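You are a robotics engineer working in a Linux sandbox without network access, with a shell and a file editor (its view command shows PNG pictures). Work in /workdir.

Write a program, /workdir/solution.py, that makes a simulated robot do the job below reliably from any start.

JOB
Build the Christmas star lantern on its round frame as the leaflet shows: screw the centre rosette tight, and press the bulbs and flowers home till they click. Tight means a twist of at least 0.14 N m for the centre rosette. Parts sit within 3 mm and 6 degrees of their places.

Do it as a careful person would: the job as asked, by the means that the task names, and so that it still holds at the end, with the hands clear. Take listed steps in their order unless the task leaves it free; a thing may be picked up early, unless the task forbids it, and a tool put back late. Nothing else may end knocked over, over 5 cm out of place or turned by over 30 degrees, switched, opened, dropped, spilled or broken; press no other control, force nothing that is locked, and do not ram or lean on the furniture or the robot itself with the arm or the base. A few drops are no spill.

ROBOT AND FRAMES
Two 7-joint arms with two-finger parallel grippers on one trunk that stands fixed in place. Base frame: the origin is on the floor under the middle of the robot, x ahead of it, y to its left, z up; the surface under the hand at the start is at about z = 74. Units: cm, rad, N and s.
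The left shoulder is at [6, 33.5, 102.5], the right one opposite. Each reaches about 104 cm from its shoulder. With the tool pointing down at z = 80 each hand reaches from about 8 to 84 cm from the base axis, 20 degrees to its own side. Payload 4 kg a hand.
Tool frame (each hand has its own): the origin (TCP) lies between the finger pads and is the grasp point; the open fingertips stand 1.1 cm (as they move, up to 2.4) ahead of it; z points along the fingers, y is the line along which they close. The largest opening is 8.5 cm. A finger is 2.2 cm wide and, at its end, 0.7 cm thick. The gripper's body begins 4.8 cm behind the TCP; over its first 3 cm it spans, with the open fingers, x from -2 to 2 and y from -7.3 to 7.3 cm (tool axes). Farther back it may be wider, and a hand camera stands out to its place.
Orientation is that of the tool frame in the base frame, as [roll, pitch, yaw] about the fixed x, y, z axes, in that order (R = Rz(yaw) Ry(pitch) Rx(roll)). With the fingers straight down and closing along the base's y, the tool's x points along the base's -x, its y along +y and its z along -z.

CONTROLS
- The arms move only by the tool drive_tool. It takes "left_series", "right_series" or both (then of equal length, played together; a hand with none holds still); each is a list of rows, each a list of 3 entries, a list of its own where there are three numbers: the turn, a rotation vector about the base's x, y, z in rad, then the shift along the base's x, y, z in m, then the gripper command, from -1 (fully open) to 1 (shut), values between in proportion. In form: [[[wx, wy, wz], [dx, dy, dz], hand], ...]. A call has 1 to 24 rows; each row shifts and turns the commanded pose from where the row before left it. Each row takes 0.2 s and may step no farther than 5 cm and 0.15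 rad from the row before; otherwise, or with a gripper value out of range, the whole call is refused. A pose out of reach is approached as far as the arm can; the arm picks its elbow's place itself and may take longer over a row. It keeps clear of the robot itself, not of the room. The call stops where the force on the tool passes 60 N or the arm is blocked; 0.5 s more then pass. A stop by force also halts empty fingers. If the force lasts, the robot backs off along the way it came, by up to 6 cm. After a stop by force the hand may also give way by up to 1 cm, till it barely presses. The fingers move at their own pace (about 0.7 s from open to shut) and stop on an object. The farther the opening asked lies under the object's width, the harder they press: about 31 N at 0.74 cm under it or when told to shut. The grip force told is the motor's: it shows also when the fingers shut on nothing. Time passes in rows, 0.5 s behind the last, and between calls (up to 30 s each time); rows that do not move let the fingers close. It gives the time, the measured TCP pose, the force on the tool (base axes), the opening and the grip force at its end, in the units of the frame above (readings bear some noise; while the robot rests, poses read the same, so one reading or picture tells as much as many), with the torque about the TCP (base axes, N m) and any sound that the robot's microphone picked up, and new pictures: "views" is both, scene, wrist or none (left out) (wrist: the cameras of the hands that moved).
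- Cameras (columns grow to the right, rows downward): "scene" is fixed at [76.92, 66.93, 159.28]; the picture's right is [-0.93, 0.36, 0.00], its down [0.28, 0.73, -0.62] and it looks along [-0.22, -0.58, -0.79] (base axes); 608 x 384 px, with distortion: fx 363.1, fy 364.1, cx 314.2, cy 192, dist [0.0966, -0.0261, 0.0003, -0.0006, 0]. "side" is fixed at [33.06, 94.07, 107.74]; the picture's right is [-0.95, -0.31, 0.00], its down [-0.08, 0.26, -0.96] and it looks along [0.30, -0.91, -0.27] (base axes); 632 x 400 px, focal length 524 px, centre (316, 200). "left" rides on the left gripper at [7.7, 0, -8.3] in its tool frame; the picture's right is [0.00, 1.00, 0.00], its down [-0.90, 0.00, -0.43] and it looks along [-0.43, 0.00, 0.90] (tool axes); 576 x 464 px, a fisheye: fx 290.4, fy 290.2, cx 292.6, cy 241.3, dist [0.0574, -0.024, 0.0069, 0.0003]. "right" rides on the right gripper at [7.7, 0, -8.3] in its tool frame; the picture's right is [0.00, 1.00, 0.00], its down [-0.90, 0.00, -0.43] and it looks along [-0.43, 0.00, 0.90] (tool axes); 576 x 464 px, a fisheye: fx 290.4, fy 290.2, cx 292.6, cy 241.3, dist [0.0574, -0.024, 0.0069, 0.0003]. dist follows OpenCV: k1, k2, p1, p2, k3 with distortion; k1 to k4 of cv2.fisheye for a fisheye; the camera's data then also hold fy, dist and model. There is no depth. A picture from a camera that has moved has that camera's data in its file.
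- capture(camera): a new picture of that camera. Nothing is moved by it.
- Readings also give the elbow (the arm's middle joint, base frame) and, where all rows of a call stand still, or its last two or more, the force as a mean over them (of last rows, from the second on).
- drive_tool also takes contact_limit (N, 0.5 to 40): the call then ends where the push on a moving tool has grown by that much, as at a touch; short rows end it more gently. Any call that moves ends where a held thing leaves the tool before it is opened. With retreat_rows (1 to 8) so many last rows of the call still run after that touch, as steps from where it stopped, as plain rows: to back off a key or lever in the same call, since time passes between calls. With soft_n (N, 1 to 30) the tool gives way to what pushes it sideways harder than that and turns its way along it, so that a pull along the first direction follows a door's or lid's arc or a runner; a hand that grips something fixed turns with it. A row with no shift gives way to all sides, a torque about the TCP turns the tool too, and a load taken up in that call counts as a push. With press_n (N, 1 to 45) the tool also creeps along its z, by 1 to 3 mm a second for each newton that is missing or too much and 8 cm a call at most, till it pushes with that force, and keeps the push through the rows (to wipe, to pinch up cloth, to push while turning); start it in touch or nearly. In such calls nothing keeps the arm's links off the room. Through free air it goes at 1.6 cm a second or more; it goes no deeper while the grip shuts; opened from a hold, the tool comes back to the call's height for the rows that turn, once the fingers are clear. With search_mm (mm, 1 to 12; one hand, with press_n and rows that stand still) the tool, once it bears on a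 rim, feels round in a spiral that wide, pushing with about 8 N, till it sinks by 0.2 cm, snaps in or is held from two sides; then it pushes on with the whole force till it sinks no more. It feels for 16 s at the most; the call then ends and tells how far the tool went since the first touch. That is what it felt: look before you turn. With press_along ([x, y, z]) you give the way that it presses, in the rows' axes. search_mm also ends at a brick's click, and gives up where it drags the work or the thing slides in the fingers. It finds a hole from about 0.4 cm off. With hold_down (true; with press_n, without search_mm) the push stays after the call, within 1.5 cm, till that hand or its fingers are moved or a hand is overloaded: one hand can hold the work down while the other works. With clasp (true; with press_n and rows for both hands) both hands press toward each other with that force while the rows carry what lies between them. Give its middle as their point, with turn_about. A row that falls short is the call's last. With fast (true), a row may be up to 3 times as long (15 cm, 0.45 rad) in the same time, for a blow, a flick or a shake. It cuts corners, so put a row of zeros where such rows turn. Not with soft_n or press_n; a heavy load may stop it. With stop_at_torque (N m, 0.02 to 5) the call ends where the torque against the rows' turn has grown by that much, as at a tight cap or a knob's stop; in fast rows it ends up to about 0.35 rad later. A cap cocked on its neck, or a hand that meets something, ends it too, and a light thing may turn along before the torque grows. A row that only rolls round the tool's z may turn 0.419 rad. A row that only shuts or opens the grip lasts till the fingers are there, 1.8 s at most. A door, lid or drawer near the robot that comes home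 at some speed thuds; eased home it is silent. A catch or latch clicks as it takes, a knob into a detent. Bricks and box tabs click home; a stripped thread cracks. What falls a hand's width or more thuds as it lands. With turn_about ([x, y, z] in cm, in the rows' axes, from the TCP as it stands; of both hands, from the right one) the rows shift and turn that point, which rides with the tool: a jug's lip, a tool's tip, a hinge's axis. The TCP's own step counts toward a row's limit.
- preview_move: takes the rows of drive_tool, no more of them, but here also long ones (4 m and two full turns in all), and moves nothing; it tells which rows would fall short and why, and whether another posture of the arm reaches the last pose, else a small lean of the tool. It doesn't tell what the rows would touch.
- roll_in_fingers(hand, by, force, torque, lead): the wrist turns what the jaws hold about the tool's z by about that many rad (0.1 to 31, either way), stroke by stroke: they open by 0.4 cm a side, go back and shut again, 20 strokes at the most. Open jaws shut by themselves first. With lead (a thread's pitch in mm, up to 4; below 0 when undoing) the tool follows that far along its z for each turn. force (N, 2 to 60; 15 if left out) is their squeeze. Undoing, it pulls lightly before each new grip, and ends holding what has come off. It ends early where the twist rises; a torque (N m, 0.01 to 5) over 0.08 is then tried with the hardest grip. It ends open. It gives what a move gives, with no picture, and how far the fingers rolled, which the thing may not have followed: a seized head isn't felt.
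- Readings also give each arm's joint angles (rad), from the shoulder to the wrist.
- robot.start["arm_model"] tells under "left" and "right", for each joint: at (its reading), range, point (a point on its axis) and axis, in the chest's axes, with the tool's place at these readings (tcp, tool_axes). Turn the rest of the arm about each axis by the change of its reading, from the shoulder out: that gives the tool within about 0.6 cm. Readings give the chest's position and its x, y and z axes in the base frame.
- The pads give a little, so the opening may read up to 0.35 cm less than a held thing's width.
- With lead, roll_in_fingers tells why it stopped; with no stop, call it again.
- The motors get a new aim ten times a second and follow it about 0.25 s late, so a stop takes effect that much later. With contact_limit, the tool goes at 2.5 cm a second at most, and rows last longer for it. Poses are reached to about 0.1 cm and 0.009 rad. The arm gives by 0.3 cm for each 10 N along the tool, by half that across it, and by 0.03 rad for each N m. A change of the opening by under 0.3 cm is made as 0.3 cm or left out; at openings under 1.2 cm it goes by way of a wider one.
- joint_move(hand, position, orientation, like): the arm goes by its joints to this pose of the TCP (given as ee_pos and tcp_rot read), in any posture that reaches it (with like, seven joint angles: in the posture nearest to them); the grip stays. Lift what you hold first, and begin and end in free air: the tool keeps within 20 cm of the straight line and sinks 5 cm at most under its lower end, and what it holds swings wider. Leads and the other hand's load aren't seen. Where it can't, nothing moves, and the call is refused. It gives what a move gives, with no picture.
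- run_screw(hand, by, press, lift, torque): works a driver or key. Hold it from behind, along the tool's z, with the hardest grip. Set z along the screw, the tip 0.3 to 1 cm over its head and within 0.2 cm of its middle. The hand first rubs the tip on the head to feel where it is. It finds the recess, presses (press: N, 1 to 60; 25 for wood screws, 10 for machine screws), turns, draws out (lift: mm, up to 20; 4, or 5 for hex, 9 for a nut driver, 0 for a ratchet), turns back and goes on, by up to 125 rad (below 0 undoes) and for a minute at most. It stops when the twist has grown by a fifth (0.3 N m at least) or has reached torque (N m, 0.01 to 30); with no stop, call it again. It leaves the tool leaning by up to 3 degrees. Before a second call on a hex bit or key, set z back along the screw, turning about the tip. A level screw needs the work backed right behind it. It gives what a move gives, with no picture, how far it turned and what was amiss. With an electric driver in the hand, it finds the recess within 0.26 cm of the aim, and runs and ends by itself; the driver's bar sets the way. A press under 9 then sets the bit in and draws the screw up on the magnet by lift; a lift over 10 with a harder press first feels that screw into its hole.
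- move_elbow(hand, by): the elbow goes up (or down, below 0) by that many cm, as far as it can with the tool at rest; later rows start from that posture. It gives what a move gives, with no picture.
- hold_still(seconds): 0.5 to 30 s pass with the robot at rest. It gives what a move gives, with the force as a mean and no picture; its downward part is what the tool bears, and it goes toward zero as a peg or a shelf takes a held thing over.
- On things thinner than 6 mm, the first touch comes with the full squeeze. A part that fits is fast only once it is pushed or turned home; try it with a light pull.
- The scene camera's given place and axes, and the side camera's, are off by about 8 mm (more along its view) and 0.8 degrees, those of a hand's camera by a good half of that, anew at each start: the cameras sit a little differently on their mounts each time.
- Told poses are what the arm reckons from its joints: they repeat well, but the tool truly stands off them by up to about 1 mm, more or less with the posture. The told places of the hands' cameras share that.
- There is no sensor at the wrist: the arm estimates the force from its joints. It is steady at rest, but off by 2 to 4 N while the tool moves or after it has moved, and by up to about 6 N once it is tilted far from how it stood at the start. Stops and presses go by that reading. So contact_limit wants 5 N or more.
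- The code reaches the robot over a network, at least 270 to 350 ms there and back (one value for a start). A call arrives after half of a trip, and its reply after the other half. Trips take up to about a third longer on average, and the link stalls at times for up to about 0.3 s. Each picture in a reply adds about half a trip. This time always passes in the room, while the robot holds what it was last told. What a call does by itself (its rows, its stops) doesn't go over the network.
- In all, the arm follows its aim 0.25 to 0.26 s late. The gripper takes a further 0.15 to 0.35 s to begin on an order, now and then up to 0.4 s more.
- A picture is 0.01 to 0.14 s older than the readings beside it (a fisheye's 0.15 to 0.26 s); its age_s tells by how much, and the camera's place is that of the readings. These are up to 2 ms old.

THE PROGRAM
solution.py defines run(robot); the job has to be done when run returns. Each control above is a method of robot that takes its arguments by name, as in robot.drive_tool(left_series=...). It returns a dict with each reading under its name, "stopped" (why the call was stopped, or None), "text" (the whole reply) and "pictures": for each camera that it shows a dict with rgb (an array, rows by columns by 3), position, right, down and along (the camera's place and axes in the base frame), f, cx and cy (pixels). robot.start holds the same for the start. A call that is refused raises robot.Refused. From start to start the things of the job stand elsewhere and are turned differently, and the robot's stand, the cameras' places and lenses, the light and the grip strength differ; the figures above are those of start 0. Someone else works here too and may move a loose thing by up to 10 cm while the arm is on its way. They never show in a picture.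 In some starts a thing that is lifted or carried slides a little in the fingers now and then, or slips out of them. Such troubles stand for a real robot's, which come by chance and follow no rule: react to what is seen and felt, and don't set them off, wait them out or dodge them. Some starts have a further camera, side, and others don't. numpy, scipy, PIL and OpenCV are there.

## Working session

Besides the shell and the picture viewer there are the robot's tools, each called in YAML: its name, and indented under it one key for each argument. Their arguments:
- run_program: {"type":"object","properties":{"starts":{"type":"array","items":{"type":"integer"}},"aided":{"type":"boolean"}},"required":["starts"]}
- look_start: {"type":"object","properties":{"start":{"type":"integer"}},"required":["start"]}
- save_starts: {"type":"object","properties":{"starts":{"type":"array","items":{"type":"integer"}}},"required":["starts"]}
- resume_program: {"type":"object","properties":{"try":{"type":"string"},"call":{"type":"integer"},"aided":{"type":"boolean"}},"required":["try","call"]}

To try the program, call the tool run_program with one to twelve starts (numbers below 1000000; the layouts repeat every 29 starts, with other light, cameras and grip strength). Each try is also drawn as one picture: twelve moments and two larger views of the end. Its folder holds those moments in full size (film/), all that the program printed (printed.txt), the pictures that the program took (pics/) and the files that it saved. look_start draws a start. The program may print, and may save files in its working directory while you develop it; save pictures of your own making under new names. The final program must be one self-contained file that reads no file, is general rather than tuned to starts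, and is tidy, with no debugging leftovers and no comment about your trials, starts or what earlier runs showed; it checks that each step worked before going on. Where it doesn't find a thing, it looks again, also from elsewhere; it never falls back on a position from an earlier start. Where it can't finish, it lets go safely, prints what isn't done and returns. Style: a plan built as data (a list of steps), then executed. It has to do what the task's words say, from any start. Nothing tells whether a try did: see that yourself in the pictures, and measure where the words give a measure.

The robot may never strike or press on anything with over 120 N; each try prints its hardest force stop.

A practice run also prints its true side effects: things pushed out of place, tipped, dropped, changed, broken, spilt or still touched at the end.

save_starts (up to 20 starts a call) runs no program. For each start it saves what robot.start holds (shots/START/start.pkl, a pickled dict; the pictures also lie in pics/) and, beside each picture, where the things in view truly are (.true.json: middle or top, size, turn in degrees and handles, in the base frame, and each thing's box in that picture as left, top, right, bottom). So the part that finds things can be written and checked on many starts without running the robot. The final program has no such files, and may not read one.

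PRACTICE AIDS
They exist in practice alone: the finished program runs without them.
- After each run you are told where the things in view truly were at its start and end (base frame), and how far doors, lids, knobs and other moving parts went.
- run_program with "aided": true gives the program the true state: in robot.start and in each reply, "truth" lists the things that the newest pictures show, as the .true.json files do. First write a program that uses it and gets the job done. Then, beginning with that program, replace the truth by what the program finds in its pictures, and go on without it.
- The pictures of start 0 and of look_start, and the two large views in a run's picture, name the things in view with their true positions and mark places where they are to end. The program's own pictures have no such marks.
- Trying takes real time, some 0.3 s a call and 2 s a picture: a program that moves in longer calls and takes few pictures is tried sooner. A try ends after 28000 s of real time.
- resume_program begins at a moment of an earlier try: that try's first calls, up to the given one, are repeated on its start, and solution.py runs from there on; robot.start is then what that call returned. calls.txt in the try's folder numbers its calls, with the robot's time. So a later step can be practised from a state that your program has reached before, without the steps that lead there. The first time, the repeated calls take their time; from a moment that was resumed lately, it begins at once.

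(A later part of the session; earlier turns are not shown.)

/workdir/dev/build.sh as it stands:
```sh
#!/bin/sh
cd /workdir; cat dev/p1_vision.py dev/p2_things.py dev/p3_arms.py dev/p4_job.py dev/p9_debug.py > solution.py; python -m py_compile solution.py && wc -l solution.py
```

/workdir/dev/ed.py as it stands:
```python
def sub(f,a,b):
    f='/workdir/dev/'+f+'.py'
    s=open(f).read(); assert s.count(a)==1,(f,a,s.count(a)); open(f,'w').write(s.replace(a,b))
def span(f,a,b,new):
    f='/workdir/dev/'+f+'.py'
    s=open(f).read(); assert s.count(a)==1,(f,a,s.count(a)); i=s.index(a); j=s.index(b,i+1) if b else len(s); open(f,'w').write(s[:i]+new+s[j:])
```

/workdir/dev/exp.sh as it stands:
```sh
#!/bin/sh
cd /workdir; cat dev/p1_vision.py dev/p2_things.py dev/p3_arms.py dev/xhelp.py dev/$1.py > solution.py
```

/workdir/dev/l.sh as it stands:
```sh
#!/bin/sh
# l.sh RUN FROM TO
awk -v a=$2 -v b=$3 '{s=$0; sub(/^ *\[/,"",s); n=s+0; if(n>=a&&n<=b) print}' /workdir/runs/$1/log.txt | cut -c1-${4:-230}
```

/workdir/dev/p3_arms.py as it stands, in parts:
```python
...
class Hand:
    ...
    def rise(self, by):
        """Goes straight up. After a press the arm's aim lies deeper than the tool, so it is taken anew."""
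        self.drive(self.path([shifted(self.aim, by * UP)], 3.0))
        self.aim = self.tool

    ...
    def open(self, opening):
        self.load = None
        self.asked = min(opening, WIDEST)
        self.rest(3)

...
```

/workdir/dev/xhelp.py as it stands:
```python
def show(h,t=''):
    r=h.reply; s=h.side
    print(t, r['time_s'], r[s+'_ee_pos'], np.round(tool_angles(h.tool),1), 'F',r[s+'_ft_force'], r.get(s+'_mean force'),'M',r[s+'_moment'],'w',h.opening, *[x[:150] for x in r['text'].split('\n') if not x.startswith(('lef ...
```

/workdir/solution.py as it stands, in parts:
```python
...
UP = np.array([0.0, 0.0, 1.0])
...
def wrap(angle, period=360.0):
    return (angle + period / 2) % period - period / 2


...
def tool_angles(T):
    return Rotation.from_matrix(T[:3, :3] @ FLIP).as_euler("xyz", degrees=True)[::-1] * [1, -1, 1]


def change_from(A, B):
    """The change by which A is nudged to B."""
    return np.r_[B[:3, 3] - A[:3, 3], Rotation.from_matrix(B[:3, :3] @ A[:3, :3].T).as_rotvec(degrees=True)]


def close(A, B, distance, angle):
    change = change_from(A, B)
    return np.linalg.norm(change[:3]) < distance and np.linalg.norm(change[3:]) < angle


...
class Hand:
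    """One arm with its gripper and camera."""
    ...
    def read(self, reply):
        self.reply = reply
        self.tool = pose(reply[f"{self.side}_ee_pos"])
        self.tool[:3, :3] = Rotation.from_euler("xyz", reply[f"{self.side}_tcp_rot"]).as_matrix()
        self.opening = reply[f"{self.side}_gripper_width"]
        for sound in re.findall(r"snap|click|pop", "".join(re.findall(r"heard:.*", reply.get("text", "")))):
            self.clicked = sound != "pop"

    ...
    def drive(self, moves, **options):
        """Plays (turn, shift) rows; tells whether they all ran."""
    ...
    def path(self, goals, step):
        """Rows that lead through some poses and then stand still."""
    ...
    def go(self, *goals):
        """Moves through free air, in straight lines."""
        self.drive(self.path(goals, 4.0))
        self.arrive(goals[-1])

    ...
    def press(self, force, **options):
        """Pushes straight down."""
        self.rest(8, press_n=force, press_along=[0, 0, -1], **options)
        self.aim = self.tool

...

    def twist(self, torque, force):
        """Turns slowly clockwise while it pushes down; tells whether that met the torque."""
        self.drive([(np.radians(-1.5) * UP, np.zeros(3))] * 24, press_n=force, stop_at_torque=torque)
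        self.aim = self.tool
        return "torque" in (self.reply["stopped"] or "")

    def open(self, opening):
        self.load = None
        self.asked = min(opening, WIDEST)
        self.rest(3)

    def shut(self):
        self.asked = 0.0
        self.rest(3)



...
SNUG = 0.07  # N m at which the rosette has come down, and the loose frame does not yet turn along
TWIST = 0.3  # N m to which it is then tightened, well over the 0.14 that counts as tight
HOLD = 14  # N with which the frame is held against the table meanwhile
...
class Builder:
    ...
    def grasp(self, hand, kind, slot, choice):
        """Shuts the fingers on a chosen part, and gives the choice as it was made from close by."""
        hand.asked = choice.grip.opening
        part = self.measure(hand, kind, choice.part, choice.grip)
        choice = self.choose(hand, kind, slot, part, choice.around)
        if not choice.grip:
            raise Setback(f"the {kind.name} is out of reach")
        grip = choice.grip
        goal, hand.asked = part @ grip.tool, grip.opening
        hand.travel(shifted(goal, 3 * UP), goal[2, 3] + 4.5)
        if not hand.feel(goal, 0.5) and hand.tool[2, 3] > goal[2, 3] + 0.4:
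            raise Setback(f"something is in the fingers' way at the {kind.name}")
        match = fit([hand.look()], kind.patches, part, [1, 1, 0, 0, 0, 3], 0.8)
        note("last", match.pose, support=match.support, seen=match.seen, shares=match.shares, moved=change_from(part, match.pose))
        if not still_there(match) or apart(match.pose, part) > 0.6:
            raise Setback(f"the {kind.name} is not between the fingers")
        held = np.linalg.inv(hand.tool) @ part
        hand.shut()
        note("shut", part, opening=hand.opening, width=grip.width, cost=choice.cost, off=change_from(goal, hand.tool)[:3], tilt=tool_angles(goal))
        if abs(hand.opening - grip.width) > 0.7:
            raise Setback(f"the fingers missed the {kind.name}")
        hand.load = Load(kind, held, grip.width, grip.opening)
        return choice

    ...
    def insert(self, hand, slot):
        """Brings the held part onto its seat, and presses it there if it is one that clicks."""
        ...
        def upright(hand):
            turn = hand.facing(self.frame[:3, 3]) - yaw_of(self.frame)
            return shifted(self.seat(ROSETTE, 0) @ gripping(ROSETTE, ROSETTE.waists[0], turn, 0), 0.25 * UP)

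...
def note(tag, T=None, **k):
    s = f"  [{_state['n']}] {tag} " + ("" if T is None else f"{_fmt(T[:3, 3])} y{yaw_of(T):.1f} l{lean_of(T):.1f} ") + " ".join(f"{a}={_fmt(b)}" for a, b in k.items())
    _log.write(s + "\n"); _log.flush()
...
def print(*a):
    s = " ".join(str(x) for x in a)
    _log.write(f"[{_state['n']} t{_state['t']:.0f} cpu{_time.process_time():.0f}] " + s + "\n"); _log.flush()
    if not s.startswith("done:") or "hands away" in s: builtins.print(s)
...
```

```bash
cd /workdir; python dev/anom.py '027*' | cut -c1-170; grep -h ' twist \[' runs/027*/log.txt | sed 's/stopped in row/row/; s/the commanded.*M=/M=/' | cut -c1-220; sh dev/l.sh 027_start29 180 215 200 | grep -v 'follow\|sits'
```

```text
== /workdir/runs/027_start16
  [61] near [72.14 38.94 74.65] y-175.7 l6.0 support=0.11 seen=1. shares=[0.19 0.15 0.1  0.09]
[61 t130 cpu13] lay star point 2: the star point is no longer where it was seen
  [104] held [53.4   6.4  80.09] y146.8 l0.0 support=0.55 seen=0.98 shares=[0.09 0.77 0.79 0.47] moved=[ 0.33 -0.16 -0.    0.19  0.08  0.07] opening=4.92
  [106] held [58.29  3.19 78.23] y146.8 l0.0 support=0.68 seen=0.98 shares=[0.56 0.62 0.86 0.56] moved=[ 0.28 -0.2  -0.    0.16  0.03 -0.06] opening=4.92
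  [225] held [71.92  6.2  77.04] y37.9 l0.0 support=0.92 seen=1. shares=[1.   0.86] moved=[-0.08 -0.06 -0.36 -0.13 -0.24 -0.24] opening=4.25
  [305] held [ 60.59 -10.99  77.04] y30.1 l0.0 support=0.92 seen=1. shares=[1.   0.86] moved=[-0.06 -0.01 -0.35 -0.16  0.05  0.37] opening=4.2
== /workdir/runs/027_start20
  [334] held [73.03 -0.32 77.06] y7.9 l0.0 support=0.84 seen=1. shares=[0.88 0.82] moved=[ 0.01  0.05 -0.31 -0.03 -0.15 -0.33] opening=4.12
  [354] last [ 72.   -35.64  74.94] y-0.1 l0.0 support=0.51 seen=1. shares=[0.51] moved=[-0.02 -0.02  0.   -0.   -0.   -0.06]
  [380] last [ 72.07 -31.15  74.94] y-0.0 l0.0 support=0.48 seen=1. shares=[0.48] moved=[ 0.04 -0.01  0.   -0.   -0.   -0.03]
  [406] last [ 72.07 -26.69  74.94] y-0.1 l0.0 support=0.53 seen=1. shares=[0.53] moved=[-0.01 -0.    0.   -0.   -0.   -0.12]
== /workdir/runs/027_start22
  [153] sits [59.35  9.34 75.47] y143.9 l0.0 support=0.62 seen=1. shares=[0.72 0.85 0.63 0.53] off=[ 0.09 -0.05  0.  ]
  [372] last [ 73.86 -37.78  74.87] y-0.0 l0.0 support=0.48 seen=1. shares=[0.48] moved=[-0.02 -0.02  0.   -0.   -0.   -0.05]
  [398] last [ 74.68 -28.81  74.87] y-0.1 l0.0 support=0.47 seen=1. shares=[0.47] moved=[-0.02 -0.    0.   -0.   -0.   -0.11]
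== /workdir/runs/027_start23
  [95] held [53.96 22.51 79.83] y142.6 l0.0 support=0.71 seen=0.99 shares=[0.28 0.92 0.81 0.76] moved=[-0.1   0.02 -0.3   0.14  0.18 -0.25] opening=4.64
  [240] last [56.37 -8.25 74.66] y20.8 l0.0 support=0.05 seen=1. shares=[0.08 0.03] moved=[-0.45  0.42  0.   -0.   -0.    0.09]
[240 t522 cpu34] press flower 2 home: the flower is not between the fingers
== /workdir/runs/027_start24
  [121] searched [57.47 -0.03 75.15] y-146.0 l1.0 gap=-0.35 hand=F[-2.07, -0.51, 7.97] w3.84 [-146.4   14.2    0.8] the left tool went since the first touch: [-1.19, -0.2
== /workdir/runs/027_start25
  [32] near [50.95 41.6  74.61] y8.2 l2.2 support=0.08 seen=1. shares=[0.   0.08 0.08 0.13]
[32 t82 cpu7] lay star point 1: the star point is no longer where it was seen
  [382] last [ 68.52 -27.6   74.87] y0.1 l0.0 support=0.54 seen=1. shares=[0.54] moved=[-0.03 -0.02  0.   -0.   -0.    0.1 ]
== /workdir/runs/027_start26
  [36] last [56.61 36.92 74.74] y-0.5 l0.0 support=0.1 seen=1. shares=[0.   0.31 0.06 0.14] moved=[-0.76  0.45 -0.   -0.   -0.   -0.61]
[36 t83 cpu8] lay star point 1: the star point is not between the fingers
  [104] held [54.47 14.17 79.82] y140.5 l0.0 support=0.74 seen=0.99 shares=[0.25 1.   0.87 0.79] moved=[ 0.06 -0.1  -0.31  0.11 -0.24 -0.13] opening=4.56
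== /workdir/runs/027_start27
  [153] sits [59.01  9.1  75.48] y144.0 l0.0 support=0.64 seen=1. shares=[0.62 0.92 0.67 0.57] off=[ 0.09 -0.06  0.  ]
== /workdir/runs/027_start28
  [32] near [52.96 33.22 74.48] y9.5 l1.6 support=0.17 seen=1. shares=[0.12 0.15 0.24 0.13]
[32 t84 cpu8] lay star point 1: the star point is no longer where it was seen
  [179] held [53.05  6.1  79.75] y38.5 l0.0 support=0.68 seen=1. shares=[1.   0.46] moved=[-0.12  0.01 -0.33 -0.42  0.25  0.8 ] opening=5.27
  [184] searched [57.42  9.59 77.33] y37.0 l1.8 gap=0.2 hand=F[-0.63, -2.92, 6.98] w5.27 [35.8 22.   0.2] the right tool went since the first touch: [-0.3, -0.34, -0.02] 
  [188] follow [57.48  9.54 75.49] y1.2 l0.0 support=0.9 seen=0.92 moved=[-0.21 -0.35 -0.04 -0.    0.    0.01]
  [431] last [ 70.78 -15.94  74.92] y-0.2 l0.0 support=0.51 seen=1. shares=[0.51] moved=[ 0.08  0.12  0.   -0.    0.   -0.2 ]
== /workdir/runs/027_start29
  [141] held [63.62  4.4  79.89] y-70.4 l0.0 support=0.9 seen=0.97 shares=[0.91 0.15 0.97 0.9 ] moved=[-0.19  0.22 -0.31  0.49  0.17  0.23] opening=4.56
  [143] held [65.71 -1.18 78.28] y-70.5 l0.0 support=0.83 seen=0.93 shares=[0.94 0.38 0.92 0.63] moved=[-0.09  0.35 -0.   -0.26  0.21 -0.04] opening=4.28
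  [348] last [ 74.1  -32.14  74.93] y-0.1 l0.0 support=0.45 seen=1. shares=[0.45] moved=[-0.04  0.01  0.   -0.    0.   -0.11]
  [400] last [ 74.19 -27.62  74.93] y-0.1 l0.0 support=0.46 seen=1. shares=[0.46] moved=[-0.08  0.02  0.   -0.    0.   -0.14]
  [205] twist [63.47 -0.42 79.67] y-96.3 l179.0 hand=F[0.4, 0.3, -0.4] w5.12 [-96.3   0.9   0.5] row 2 (right hand): the torque grew by the amount asked; M=[-0.12 -0.01  0.01]
  [194] twist [64.47  6.33 79.67] y-147.9 l179.6 hand=F[0.8, 0.5, -1.3] w5.25 [-147.9    0.3   -0.2] row 5 (left hand): the torque grew by the amount asked; M=[-0.17 -0.06 -0.24]
  [194] twist [64.53  5.51 79.66] y-146.6 l179.0 hand=F[1.9, 0.7, -0.6] w5.28 [-146.6   -0.9    0.5] row 12 (left hand): the torque grew by the amount asked; M=[-0.04  0.09 -0.02]
  [198] twist [64.09 15.06 79.65] y-137.9 l179.7 hand=F[1.7, -1.7, -0.6] w5.24 [-1.379e+02  3.000e-01  1.000e-01] row 3 (left hand): the torque grew by the amount asked; M=[0.14 0.21 0.07]
  [195] twist [64.31  4.56 79.77] y-148.1 l179.8 hand=F[0.0, 1.3, 2.1] w5.28 [-1.481e+02 -2.000e-01  1.000e-01] row 11 (left hand): the torque grew by the amount asked; M=[-0.03 -0.07 -0.23]
  [203] twist [58.37  9.97 79.39] y-145.3 l180.0 hand=F[0.7, -0.1, 0.4] w5.28 [-145.3   -0.     0. ] row 3 (left hand): the torque grew by the amount asked; M=[ 0.35 -0.07 -0.03]
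  [207] twist [64.13  6.3  79.69] y-147.0 l179.7 hand=F[-0.8, 0.8, -1.1] w5.27 [-147.    -0.2   -0.2] row 3 (left hand): the torque grew by the amount asked; M=[-0.28 -0.16  0.03]
  [194] twist [64.22  5.25 79.55] y-147.6 l179.7 hand=F[-1.7, 0.3, 0.0] w5.28 [-147.6   -0.     0.3] row 3 (left hand): the torque grew by the amount asked; M=[ 0.08 -0.43 -0.17]
  [204] twist [57.55  9.47 79.8 ] y-136.2 l179.7 hand=F[0.3, -1.0, 0.3] w5.27 [-1.362e+02 -1.000e-01  3.000e-01] row 3 (left hand): the torque grew by the amount asked; M=[ 0.06  0.06 -0.21]
  [194] twist [63.6   4.76 79.36] y-158.9 l179.0 hand=F[0.7, 0.2, 1.1] w5.12 [-1.589e+02 -1.000e+00  1.000e-01] row 3 (left hand): the torque grew by the amount asked; M=[-0.09 -0.05 -0.1 ]
  [187] roll [63.56  4.74 79.77] y153.5 l179.8 hand=F[1.07, 0.27, -0.39] w6.56 [153.5  -0.   -0.2] fingers rolled: 6.283 | strokes: 3
  [188] roll [63.6   4.69 79.77] y153.4 l179.6 hand=F[-0.01, -0.49, -0.29] w6.56 [153.4  -0.3  -0.2] fingers rolled: 6.283 | strokes: 3
  [189] roll [63.63  4.69 79.79] y153.3 l179.6 hand=F[0.4, 1.15, 0.43] w6.56 [ 1.533e+02 -4.000e-01 -1.000e-01] fingers rolled: 6.283 | strokes: 3
  [190] stopped the twist at the wrist rose to the torque asked for 
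  [190] roll [63.57  4.74 79.78] y-127.8 l179.5 hand=F[-0.45, -0.35, 1.01] w6.56 [-127.8   -0.5   -0. ] fingers rolled: 5.603 | strokes: 4 | stopped: the twist at the wrist rose to the torque asked fo
  [193] stopped stopped in row 23 (left hand): the torque grew by the amount asked; the commanded pose is now the measured one 
  [194] stopped stopped in row 3 (left hand): the torque grew by the amount asked; the commanded pose is now the measured one 
  [194] twist [63.6   4.76 79.36] y-158.9 l179.0 hand=F[0.7, 0.2, 1.1] w5.12 [-1.589e+02 -1.000e+00  1.000e-01] stopped in row 3 (left hand): the torque grew by the amount asked; the commanded pose is
[196 t470 cpu29] done: screw the rosette tight
  [200] spotted flower[ 64.73 -27.4   74.73]l0 flower[ 55.3  -27.04  74.73]l0 flower[ 65.01 -19.46  74.73]l0 flower[ 55.59 -19.11  74.73]l0 cost=[0.24 0.52 0.2  0.45] others=5.
  [203] near [ 64.94 -19.4   74.73] y20.2 l0.0 support=0.97 seen=1. shares=[0.96 0.98]
  [205] near [ 65.04 -19.39  74.73] y20.4 l0.0 support=0.97 seen=1. shares=[1.   0.95]
  [205] crossed [ 65.01 -19.42  74.58] y20.4 l0.0 over_level=-0.15
  [209] last [ 65.07 -19.35  74.73] y20.1 l0.0 support=0.95 seen=1. shares=[1.   0.91] moved=[ 0.06  0.05 -0.    0.   -0.   -0.2 ]
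  [210] shut [ 65.01 -19.4   74.73] y20.3 l0.0 opening=4.24 width=4.3 cost=0.2 off=[0.06 0.05 0.09] tilt=[20.3 22.   0. ]
  [214] held [67.39  7.79 80.11] y38.2 l0.0 support=0.89 seen=1. shares=[1.  0.8] moved=[ 0.03  0.17 -0.   -0.64 -0.13  0.88] opening=4.24
```

```bash
cd /workdir; for d in runs/02[567]_*; do echo -n "$(basename $d) "; grep '\] stopped.*torque grew' $d/log.txt | sed 's/.*in row \([0-9]*\).*/\1/' | xargs echo -n; echo -n " | rolled "; grep '\] roll \[' $d/log.txt | sed 's/.*fingers rolled: \([0-9.]*\).*/\1/' | awk '{s+=$1} END{printf "%.2f", s}'; echo " | twists $(grep -c '\] twist \[' $d/log.txt) $(grep '\] twist \[' $d/log.txt | sed 's/.*M=//' | xargs)"; done; sh dev/l.sh 027_start24 112 126 330
```

```text
025_start10 4 11 11 | rolled 24.49 | twists 1 [ 0.22 -0.16 -0.12]
025_start12 11 4 4 | rolled 24.45 | twists 1 [ 0.23 0.24 -0.04]
025_start13 11 7 7 | rolled 24.49 | twists 1 [-0.14 0.05 -0.1 ]
025_start14 16 4 4 | rolled 24.49 | twists 1 [-0.08 0.11 -0.15]
025_start6 19 3 3 | rolled 24.47 | twists 1 [ 0.04 -0.1 -0.3 ]
025_start9 12 3 3 | rolled 24.45 | twists 1 [0.12 0.05 0.23]
026_start15 8 3 3 | rolled 24.12 | twists 1 [-0.25 -0.02 -0.06]
026_start16 13 3 3 | rolled 24.29 | twists 1 [-0.24 -0.05 0.09]
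026_start17 12 6 6 | rolled 24.47 | twists 1 [ 0.12 -0.21 0.09]
026_start18 10 3 3 | rolled 24.45 | twists 1 [-0.01 -0.18 0.04]
026_start19 7 6 6 | rolled 24.47 | twists 1 [ 0.5 0.28 -0.37]
026_start20 24 3 3 | rolled 24.47 | twists 1 [-0.08 -0.03 0.1 ]
026_start21 15 2 2 | rolled 24.47 | twists 1 [ 0.04 -0.1 0.14]
026_start22 3 6 6 | rolled 24.47 | twists 1 [ 0.02 0. -0.22]
027_start16 15 2 2 | rolled 24.29 | twists 1 [-0.12 -0.01 0.01]
027_start20 13 5 5 | rolled 24.45 | twists 1 [-0.17 -0.06 -0.24]
027_start22 4 12 12 | rolled 24.47 | twists 1 [-0.04 0.09 -0.02]
027_start23 15 3 3 | rolled 24.47 | twists 1 [0.14 0.21 0.07]
027_start24 6 11 11 | rolled 24.45 | twists 1 [-0.03 -0.07 -0.23]
027_start25 16 3 3 | rolled 24.49 | twists 1 [ 0.35 -0.07 -0.03]
027_start26 15 3 3 | rolled 24.47 | twists 1 [-0.28 -0.16 0.03]
027_start27 16 3 3 | rolled 24.45 | twists 1 [ 0.08 -0.43 -0.17]
027_start28 6 3 3 | rolled 24.49 | twists 1 [ 0.06 0.06 -0.21]
027_start29 23 3 3 | rolled 24.45 | twists 1 [-0.09 -0.05 -0.1 ]
  [112] shut [58.87 28.75 74.7 ] y4.4 l0.0 opening=4.64 width=4.7 cost=2.27 off=[-0.03  0.05  0.02] tilt=[ 4.37 15.    0.  ]
  [116] held [64.04  3.67 79.99] y-146.0 l0.0 support=0.87 seen=0.97 shares=[0.81 0.31 1.   0.81] moved=[ 0.14 -0.09 -0.    0.12  0.01 -0.  ] opening=4.64
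  [116] follow [64.36  4.15 75.47] y-2.0 l0.0 support=0.95 seen=0.47 moved=[-0.02  0.03 -0.03  0.   -0.    0.13]
  [118] held [58.85  0.35 78.27] y-146.0 l0.0 support=0.91 seen=0.96 shares=[0.88 0.23 1.   0.87] moved=[-0.07 -0.07 -0.   -0.16  0.03  0.02] opening=4.64
  [118] follow [64.36  4.08 75.52] y-2.0 l0.0 support=0.81 seen=0.16 moved=[ 0.   -0.07  0.01  0.   -0.   -0.1 ]
  [120] stopped stopped in row 9 (left hand): the force on the tool changed by as much as was asked; the commanded pose now lies on the row's line, as far along as the tool got 
  [120] felt [58.95  0.44 76.97] y-146.0 l0.0 gap=1.47 hand=F[-0.2, -0.4, 1.6] w4.51 [-146.2   15.     0.2] stopped in row 9 (left hand): the force on the tool changed by as much as was asked; the commanded pose now lies on the row's line, as far along as the tool got
  [121] searched [57.47 -0.03 75.15] y-146.0 l1.0 gap=-0.35 hand=F[-2.07, -0.51, 7.97] w3.84 [-146.4   14.2    0.8] the left tool went since the first touch: [-1.19, -0.22, -0.35]
  [125] follow [64.41  4.47 75.5 ] y-3.2 l0.0 support=0.87 seen=0.76 moved=[ 0.05  0.32 -0.01  0.   -0.   -1.22]
  [125] sits [58.82  0.9  75.5 ] y-147.2 l0.0 support=0.94 seen=1. shares=[0.75 0.92 0.98 0.99] off=[-0.04  0.01 -0.  ]
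[125 t248 cpu22] done: lay star point 4
```

```bash
cd /workdir; cp solution.py dev/sol_027.py; sh dev/l.sh 027_start28 190 207 200 | grep -v 'sits'; cat > dev/e11.py <<'EOF'
def run(robot):
    h = Hand(robot, "left"); h.asked = h.opening
    show(h, 'start')
    h.shut(); show(h, 'shut')
    h.press(14, soft_n=3); show(h, 'press')
    y0 = tool_angles(h.tool)[0]
    for k in range(26):
        h.drive([(np.radians(-1.5) * UP, np.zeros(3))] * 2 + [(np.zeros(3), np.zeros(3))] * 2, press_n=14)
        r = h.reply
        print(k, round(wrap(tool_angles(h.tool)[0] - y0), 1), r['left_moment'], r['left_ft_force'], h.opening, round(h.tool[2, 3], 2), re.findall('heard.*', r['text']), r['stopped'] or '')
EOF
sh dev/exp.sh e11
```

```text
  [193] follow [57.63  9.45 75.49] y1.9 l0.0 support=0.94 seen=1. moved=[ 0.15 -0.1  -0.03  0.    0.    0.73]
  [197] roll [57.58  9.5  79.81] y154.7 l179.8 hand=F[0.19, -0.9, -1.25] w6.55 [1.547e+02 2.000e-01 1.000e-01] fingers rolled: 6.283 | strokes: 3
  [198] roll [57.59  9.47 79.78] y154.8 l179.4 hand=F[0.14, -0.84, 0.77] w6.55 [154.8   0.5  -0.4] fingers rolled: 6.283 | strokes: 3
  [199] roll [57.59  9.47 79.8 ] y154.9 l179.5 hand=F[0.13, -1.53, -0.16] w6.55 [154.9   0.4   0.2] fingers rolled: 6.283 | strokes: 3
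  [200] stopped the twist at the wrist rose to the torque asked for 
  [200] roll [57.56  9.47 79.78] y-127.2 l179.9 hand=F[0.71, -1.48, 0.81] w6.55 [-1.272e+02 -0.000e+00  1.000e-01] fingers rolled: 5.637 | strokes: 4 | stopped: the twist at the wrist rose to the torq
  [203] stopped stopped in row 6 (left hand): the torque grew by the amount asked; the commanded pose is now the measured one 
  [204] stopped stopped in row 3 (left hand): the torque grew by the amount asked; the commanded pose is now the measured one 
  [204] twist [57.55  9.47 79.8 ] y-136.2 l179.7 hand=F[0.3, -1.0, 0.3] w5.27 [-1.362e+02 -1.000e-01  3.000e-01] stopped in row 3 (left hand): the torque grew by the amount asked; the commanded pose i
[206 t501 cpu34] done: screw the rosette tight
```

resume_program:
  try: "027_start28"
  call: 200

```text
start 28: the program ran to its end; ended at 538 s after 28 calls; force stops 0; side effects: parol point1 is still touched; parol point4 is still touched; parol rosette is still touched; picture: runs/028_start28/film.png
truly, at the start (base frame, cm): round lantern frame middle [58.7, 9.8, 76.1], turned -88.0 degrees; star point middle [53.5, 50.1, 75.4], turned -92.0 degrees; star point middle [53.6, 41.7, 75.4], turned -89.0 degrees; star point middle [53.7, 33.2, 75.4], turned -86.0 degrees; star point middle [67.3, 46.2, 75.4], turned 88.0 degrees; star point middle [67.4, 37.5, 75.4], turned 91.0 degrees; lantern bulb middle [70.6, -11.6, 77.0], turned -87.0 degrees; shell flower middle [51.7, -13.7, 75.5], turned -87.0 degrees; lantern bulb middle [70.8, -16.1, 77.0], turned -87.0 degrees; shell flower middle [52.1, -21.7, 75.5], turned -87.0 degrees; lantern bulb middle [71.1, -20.6, 77.0], turned -87.0 degrees; shell flower middle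 [52.6, -29.7, 75.5], turned -87.0 degrees; lantern bulb middle [71.4, -25.1, 77.0], turned -87.0 degrees; shell flower middle [61.2, -13.1, 75.5], turned -87.0 degrees; lantern bulb middle [71.6, -29.6, 77.0], turned -87.0 degrees; shell flower middle [61.6, -21.1, 75.5], turned -87.0 degrees
truly, at the end (base frame, cm): round lantern frame middle [58.5, 9.5, 76.1], turned -88.0 degrees; star point middle [60.1, 2.2, 76.2], turned -161.0 degrees; star point middle [51.4, 4.8, 76.2], turned 129.0 degrees; star point middle [65.3, 9.7, 76.2], turned -88.0 degrees; star point middle [51.2, 13.9, 76.2], turned 55.0 degrees; star point middle [59.8, 16.9, 76.2], turned -16.0 degrees; lantern bulb middle [70.6, -11.6, 77.0], turned -87.0 degrees; shell flower middle [51.7, -13.7, 75.5], turned -87.0 degrees; lantern bulb middle [70.8, -16.1, 77.0], turned -87.0 degrees; shell flower middle [52.1, -21.7, 75.5], turned -87.0 degrees; lantern bulb middle [71.1, -20.6, 77.0], turned -87.0 degrees; shell flower middle [52.6, -29.7, 75.5], turned -87.0 degrees; lantern bulb middle [71.4, -25.1, 77.0], turned -87.0 degrees; shell flower middle [61.2, -13.1, 75.5], turned -87.0 degrees; lantern bulb middle [71.6, -29.6, 77.0], turned -87.0 degrees; shell flower middle [61.6, -21.1, 75.5], turned -87.0 degrees
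start 489.2 [57.56, 9.47, 79.8] [-1.272e+02 -0.000e+00  1.000e-01] F [0.9, -1.4, 0.9] [0.71, -1.48, 0.81] M [0.29, 0.23, -0.06] w 6.55 fingers rolled: 5.637 strokes: 4 stopped: the twist at the wrist rose to the torque asked for
shut 491.6 [57.56, 9.47, 79.82] [-1.272e+02 -0.000e+00  1.000e-01] F [0.5, -1.6, 0.8] [0.66, -1.51, 0.95] M [0.32, 0.2, -0.07] w 5.27
press 494.1 [57.55, 9.47, 79.81] [-1.272e+02 -0.000e+00  1.000e-01] F [-2.3, -0.1, 13.7] [-2.33, 0.02, 12.45] M [0.37, 0.38, -0.03] w 5.27
0 -2.3 [0.44, 0.4, -0.11] [-2.9, 0.1, 15.2] 5.27 79.81 [] 
1 -5.5 [0.43, 0.43, 0.0] [-1.3, -0.3, 14.9] 5.27 79.81 [] 
2 -8.4 [0.33, 0.77, -0.02] [-0.3, -0.8, 13.6] 5.27 79.81 [] 
3 -11.3 [0.36, 0.61, 0.06] [0.1, -1.8, 14.0] 5.27 79.82 [] 
4 -14.4 [0.24, 0.32, 0.14] [-1.9, -1.0, 14.1] 5.27 79.82 [] 
5 -17.3 [0.1, 0.3, 0.2] [-2.3, 1.3, 13.2] 5.27 79.82 [] 
6 -19.5 [0.16, 0.31, 0.61] [-2.3, 0.2, 15.2] 5.27 79.8 [] 
7 -23.2 [0.17, 0.45, 0.3] [-2.3, -0.4, 13.7] 5.25 79.72 [] 
8 -26.3 [0.1, 0.3, 0.11] [-2.2, 0.3, 13.6] 5.21 79.66 [] 
9 -29.1 [0.24, 0.2, 0.05] [-1.7, 0.4, 14.8] 5.12 79.61 [] 
10 -31.2 [0.29, 0.62, 0.96] [-1.4, -0.4, 14.0] 5.08 79.57 [] 
11 -33.5 [0.21, 0.45, 1.01] [-1.5, -0.1, 13.7] 5.17 79.53 [] 
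12 -36.8 [-0.09, 0.38, 0.98] [-1.6, 0.6, 13.5] 5.21 79.47 [] 
13 -39.8 [0.07, 0.23, 0.99] [-0.6, 0.2, 13.9] 5.25 79.4 [] 
14 -43.0 [0.12, 0.32, 0.72] [0.1, -0.2, 15.3] 5.27 79.34 [] 
15 -46.2 [0.04, 0.17, 0.76] [-0.3, -0.9, 13.1] 5.27 79.32 [] 
16 -49.1 [0.43, 0.29, 0.64] [0.6, -1.6, 14.6] 5.27 79.28 [] 
17 -52.7 [0.25, 0.34, 0.33] [0.3, -1.2, 15.1] 5.25 79.2 [] 
18 -55.7 [0.12, 0.35, 0.29] [1.3, -0.5, 13.1] 5.21 79.16 [] 
19 -59.1 [0.29, 0.31, 0.3] [2.3, -3.2, 12.3] 5.12 79.08 [] 
20 -61.0 [0.16, 0.29, 0.69] [0.6, -2.9, 14.4] 5.08 79.06 [] 
21 -63.2 [0.15, 0.1, 1.43] [-1.0, -1.9, 14.1] 5.17 79.04 [] 
22 -66.1 [0.23, 0.39, 1.23] [1.7, -2.2, 14.0] 5.21 79.03 [] 
23 -69.5 [0.53, 0.47, 1.03] [2.6, -3.8, 13.5] 5.25 79.04 [] 
24 -72.6 [0.14, 0.38, 0.85] [2.5, -3.3, 13.5] 5.27 79.04 [] 
25 -75.7 [0.21, 0.34, 0.98] [0.8, -2.3, 14.0] 5.27 79.03 []
```

```bash
cd /workdir; cat > dev/e11.py <<'EOF'
def run(robot):
    h = Hand(robot, "left"); h.asked = h.opening
    Z = (np.zeros(3), np.zeros(3))
    h.drive([(np.radians(6) * UP, np.zeros(3))] * 3 + [Z])
    h.shut(); h.press(14, soft_n=3)
    y0 = tool_angles(h.tool)[0]
    def sweep(step, n, **o):
        out = []
        for k in range(n):
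            h.drive([(np.radians(step) * UP, np.zeros(3))] + [Z] * 2, **o)
            r = h.reply
            out.append(f"{wrap(tool_angles(h.tool)[0] - y0):.0f}:{r['left_moment'][2]:.2f}/{h.opening}" + "".join(re.findall('heard.*', r['text'])))
            if abs(r['left_moment'][2]) > 0.9: break
        print(step, round(h.tool[2, 3], 2), " ".join(out))
    sweep(4, 14, press_n=14)
    sweep(-4, 11, press_n=14)
    sweep(-2, 22, press_n=14)
    sweep(2, 22, press_n=14)
EOF
sh dev/exp.sh e11
```

```text
(no output)
```

resume_program:
  try: "027_start28"
  call: 200

```text
start 28: the program ran to its end; ended at 591 s after 67 calls; force stops 0; side effects: parol rosette is still touched; picture: runs/029_start28/film.png
truly, at the start (base frame, cm): round lantern frame middle [58.7, 9.8, 76.1], turned -88.0 degrees; star point middle [53.5, 50.1, 75.4], turned -92.0 degrees; star point middle [53.6, 41.7, 75.4], turned -89.0 degrees; star point middle [53.7, 33.2, 75.4], turned -86.0 degrees; star point middle [67.3, 46.2, 75.4], turned 88.0 degrees; star point middle [67.4, 37.5, 75.4], turned 91.0 degrees; lantern bulb middle [70.6, -11.6, 77.0], turned -87.0 degrees; shell flower middle [51.7, -13.7, 75.5], turned -87.0 degrees; lantern bulb middle [70.8, -16.1, 77.0], turned -87.0 degrees; shell flower middle [52.1, -21.7, 75.5], turned -87.0 degrees; lantern bulb middle [71.1, -20.6, 77.0], turned -87.0 degrees; shell flower middle [52.6, -29.7, 75.5], turned -87.0 degrees; lantern bulb middle [71.4, -25.1, 77.0], turned -87.0 degrees; shell flower middle [61.2, -13.1, 75.5], turned -87.0 degrees; lantern bulb middle [71.6, -29.6, 77.0], turned -87.0 degrees; shell flower middle [61.6, -21.1, 75.5], turned -87.0 degrees
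truly, at the end (base frame, cm): round lantern frame middle [58.5, 9.5, 76.1], turned -88.0 degrees; star point middle [60.2, 2.2, 76.2], turned -161.0 degrees; star point middle [51.5, 4.8, 76.2], turned 128.0 degrees; star point middle [65.4, 9.7, 76.2], turned -88.0 degrees; star point middle [51.2, 13.9, 76.2], turned 55.0 degrees; star point middle [59.8, 16.9, 76.2], turned -16.0 degrees; lantern bulb middle [70.6, -11.6, 77.0], turned -87.0 degrees; shell flower middle [51.7, -13.7, 75.5], turned -87.0 degrees; lantern bulb middle [70.8, -16.1, 77.0], turned -87.0 degrees; shell flower middle [52.1, -21.7, 75.5], turned -87.0 degrees; lantern bulb middle [71.1, -20.6, 77.0], turned -87.0 degrees; shell flower middle [52.6, -29.7, 75.5], turned -87.0 degrees; lantern bulb middle [71.4, -25.1, 77.0], turned -87.0 degrees; shell flower middle [61.2, -13.1, 75.5], turned -87.0 degrees; lantern bulb middle [71.6, -29.6, 77.0], turned -87.0 degrees; shell flower middle [61.6, -21.1, 75.5], turned -87.0 degrees
4 79.84 4:-0.16/5.12 8:-0.28/5.12 12:-0.06/5.12 16:0.02/5.12 20:-0.20/5.12 24:-0.05/5.12 28:-0.07/5.12 32:-0.03/5.12 36:-0.11/5.12 40:0.01/5.12 44:-0.17/5.12 48:-0.30/5.12 52:-0.28/5.12 56:-0.21/5.12
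-4 79.82 52:-0.27/5.12 48:-0.21/5.12 44:-0.17/5.12 40:-0.11/5.12 36:-0.08/5.12 32:-0.17/5.12 28:-0.11/5.12 24:-0.15/5.12 20:-0.20/5.12 16:-0.16/5.12 12:-0.19/5.12
-2 79.79 10:-0.19/5.12 8:-0.18/5.12 6:-0.01/5.12 4:0.04/5.12 3:-0.03/5.12 1:0.01/5.12 -1:0.05/5.12 -3:-0.10/5.12 -6:-0.14/5.12 -8:-0.06/5.12 -9:0.07/5.12 -11:0.10/5.12 -13:-0.01/5.12 -16:0.08/5.12 -17:0.19/5.12 -19:0.34/5.12 -19:1.04/5.12
2 79.79 -19:0.14/5.12 -18:-0.47/5.12 -16:-0.46/5.08 -14:-0.31/5.08 -12:-0.53/5.08 -10:-0.36/5.08 -8:-0.06/5.08 -6:-0.44/5.08 -4:-0.12/5.12 -2:-0.16/5.12 -0:-0.25/5.12 2:-0.40/5.12 4:-0.28/5.12 6:-0.24/5.12 8:-0.25/5.12 10:-0.20/5.12 12:-0.23/5.12 14:0.10/5.12 16:0.03/5.12 18:0.06/5.12 20:-0.01/5.12 22:0.04/5.12
```

```bash
cd /workdir; cat > dev/e11.py <<'EOF'
def run(robot):
    h = Hand(robot, "left"); h.asked = h.opening
    Z = (np.zeros(3), np.zeros(3))
    h.drive([(np.radians(6) * UP, np.zeros(3))] * 3 + [Z])
    h.shut(); h.press(14, soft_n=3)
    y0 = tool_angles(h.tool)[0]
    def tell(t):
        r = h.reply
        print(t, f"{wrap(tool_angles(h.tool)[0] - y0):.1f} M{r['left_moment'][2]:.2f} w{h.opening} z{h.tool[2,3]:.2f}", re.findall('heard.*', r['text']), (r['stopped'] or '')[:30])
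    for k in range(3):
        h.drive([(np.radians(-1.0) * UP, np.zeros(3))] * 24, press_n=14, stop_at_torque=0.6); tell('twist')
    for k in range(9):
        h.drive([(np.radians(-1.5) * UP, np.zeros(3))] + [Z] * 2, press_n=14); tell('step')
    h.open(7); h.aim = h.tool; h.rise(8)
EOF
sh dev/exp.sh e11
```

```text
(no output)
```

resume_program:
  try: "027_start28"
  call: 200

```text
start 28: the program ran to its end; ended at 524 s after 17 calls; force stops 0; side effects: none; picture: runs/030_start28/film.png
truly, at the start (base frame, cm): round lantern frame middle [58.7, 9.8, 76.1], turned -88.0 degrees; star point middle [53.5, 50.1, 75.4], turned -92.0 degrees; star point middle [53.6, 41.7, 75.4], turned -89.0 degrees; star point middle [53.7, 33.2, 75.4], turned -86.0 degrees; star point middle [67.3, 46.2, 75.4], turned 88.0 degrees; star point middle [67.4, 37.5, 75.4], turned 91.0 degrees; lantern bulb middle [70.6, -11.6, 77.0], turned -87.0 degrees; shell flower middle [51.7, -13.7, 75.5], turned -87.0 degrees; lantern bulb middle [70.8, -16.1, 77.0], turned -87.0 degrees; shell flower middle [52.1, -21.7, 75.5], turned -87.0 degrees; lantern bulb middle [71.1, -20.6, 77.0], turned -87.0 degrees; shell flower middle [52.6, -29.7, 75.5], turned -87.0 degrees; lantern bulb middle [71.4, -25.1, 77.0], turned -87.0 degrees; shell flower middle [61.2, -13.1, 75.5], turned -87.0 degrees; lantern bulb middle [71.6, -29.6, 77.0], turned -87.0 degrees; shell flower middle [61.6, -21.1, 75.5], turned -87.0 degrees
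truly, at the end (base frame, cm): round lantern frame middle [58.5, 9.5, 76.1], turned -88.0 degrees; star point middle [60.2, 2.2, 76.2], turned -161.0 degrees; star point middle [51.5, 4.8, 76.2], turned 128.0 degrees; star point middle [65.3, 9.7, 76.2], turned -88.0 degrees; star point middle [51.2, 13.9, 76.2], turned 55.0 degrees; star point middle [59.8, 16.9, 76.2], turned -16.0 degrees; lantern bulb middle [70.6, -11.6, 77.0], turned -87.0 degrees; shell flower middle [51.7, -13.7, 75.5], turned -87.0 degrees; lantern bulb middle [70.8, -16.1, 77.0], turned -87.0 degrees; shell flower middle [52.1, -21.7, 75.5], turned -87.0 degrees; lantern bulb middle [71.1, -20.6, 77.0], turned -87.0 degrees; shell flower middle [52.6, -29.7, 75.5], turned -87.0 degrees; lantern bulb middle [71.4, -25.1, 77.0], turned -87.0 degrees; shell flower middle [61.2, -13.1, 75.5], turned -87.0 degrees; lantern bulb middle [71.6, -29.6, 77.0], turned -87.0 degrees; shell flower middle [61.6, -21.1, 75.5], turned -87.0 degrees
twist -18.3 M0.00 w5.12 z79.81 [] stopped in row 22 (left hand):
twist -18.7 M-0.01 w5.12 z79.81 [] stopped in row 3 (left hand): 
twist -18.7 M-0.06 w5.08 z79.81 [] stopped in row 3 (left hand): 
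step -18.8 M0.74 w5.08 z79.80 [] 
step -19.5 M1.20 w5.12 z79.79 [] 
step -20.3 M1.36 w5.12 z79.78 [] 
step -22.6 M1.06 w5.17 z79.73 [] 
step -23.9 M1.02 w5.21 z79.71 [] 
step -25.8 M0.94 w5.21 z79.66 [] 
step -27.5 M1.03 w5.25 z79.63 [] 
step -28.9 M0.85 w5.25 z79.59 [] 
step -30.7 M0.66 w5.27 z79.55 []
```

```bash
cd /workdir; python - <<'EOF'
import sys; sys.path.insert(0,'dev')
from ed import *
span('p3_arms','    def twist(','    def open(','''    def twist(self, torque, force):
        """Turns slowly clockwise while it pushes down; tells whether it met the torque without giving way."""
        before = self.tool
        self.drive([(np.radians(-1.0) * UP, np.zeros(3))] * 24, press_n=force, stop_at_torque=torque)
        self.aim = self.tool
        note("twisted", self.tool, by=change_from(before, self.tool), hand=self)
        return "torque" in (self.reply["stopped"] or "") and close(before, self.tool, 1.0, 2.0)

''')
sub('p4_job','''                hand.shut()
                hand.press(HOLD, soft_n=3)
                tight = hand.twist(TWIST, HOLD) and hand.twist(TWIST, HOLD)
                note("twist", hand.tool, hand=hand, M=hand.reply[hand.side + "_moment"])
''','''                hand.go(upright(hand))
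                hand.shut()
                hand.press(HOLD, soft_n=3)
                tight = any(hand.twist(TWIST, HOLD) and hand.twist(TWIST, HOLD) for _ in range(4))
''')
sub('p4_job','TWIST = 0.3  # N m to which it is then tightened, well over the 0.14 that counts as tight','TWIST = 0.6  # N m that it must then bear: 0.14 counts as tight, and the arm\'s estimate is rough')
EOF
cat > dev/final.py <<'EOF'
import re,py_compile
src=''.join(open(f'/workdir/dev/{n}.py').read() for n in ('p1_vision','p2_things','p3_arms','p4_job'))
lines=[l for l in src.split('\n') if not l.strip().startswith('note(') and not l.rstrip().endswith('#D')]
out='\n'.join(lines).rstrip()+'\n'
assert 'note(' not in out and '_fmt' not in out
open('/workdir/solution.py','w').write(out); py_compile.compile('/workdir/solution.py',doraise=True)
print(len(lines),'lines; longest',max(map(len,lines)),'; over 120:',sum(len(l)>120 for l in lines))
EOF
sh dev/build.sh
```

```text
1370 solution.py
```

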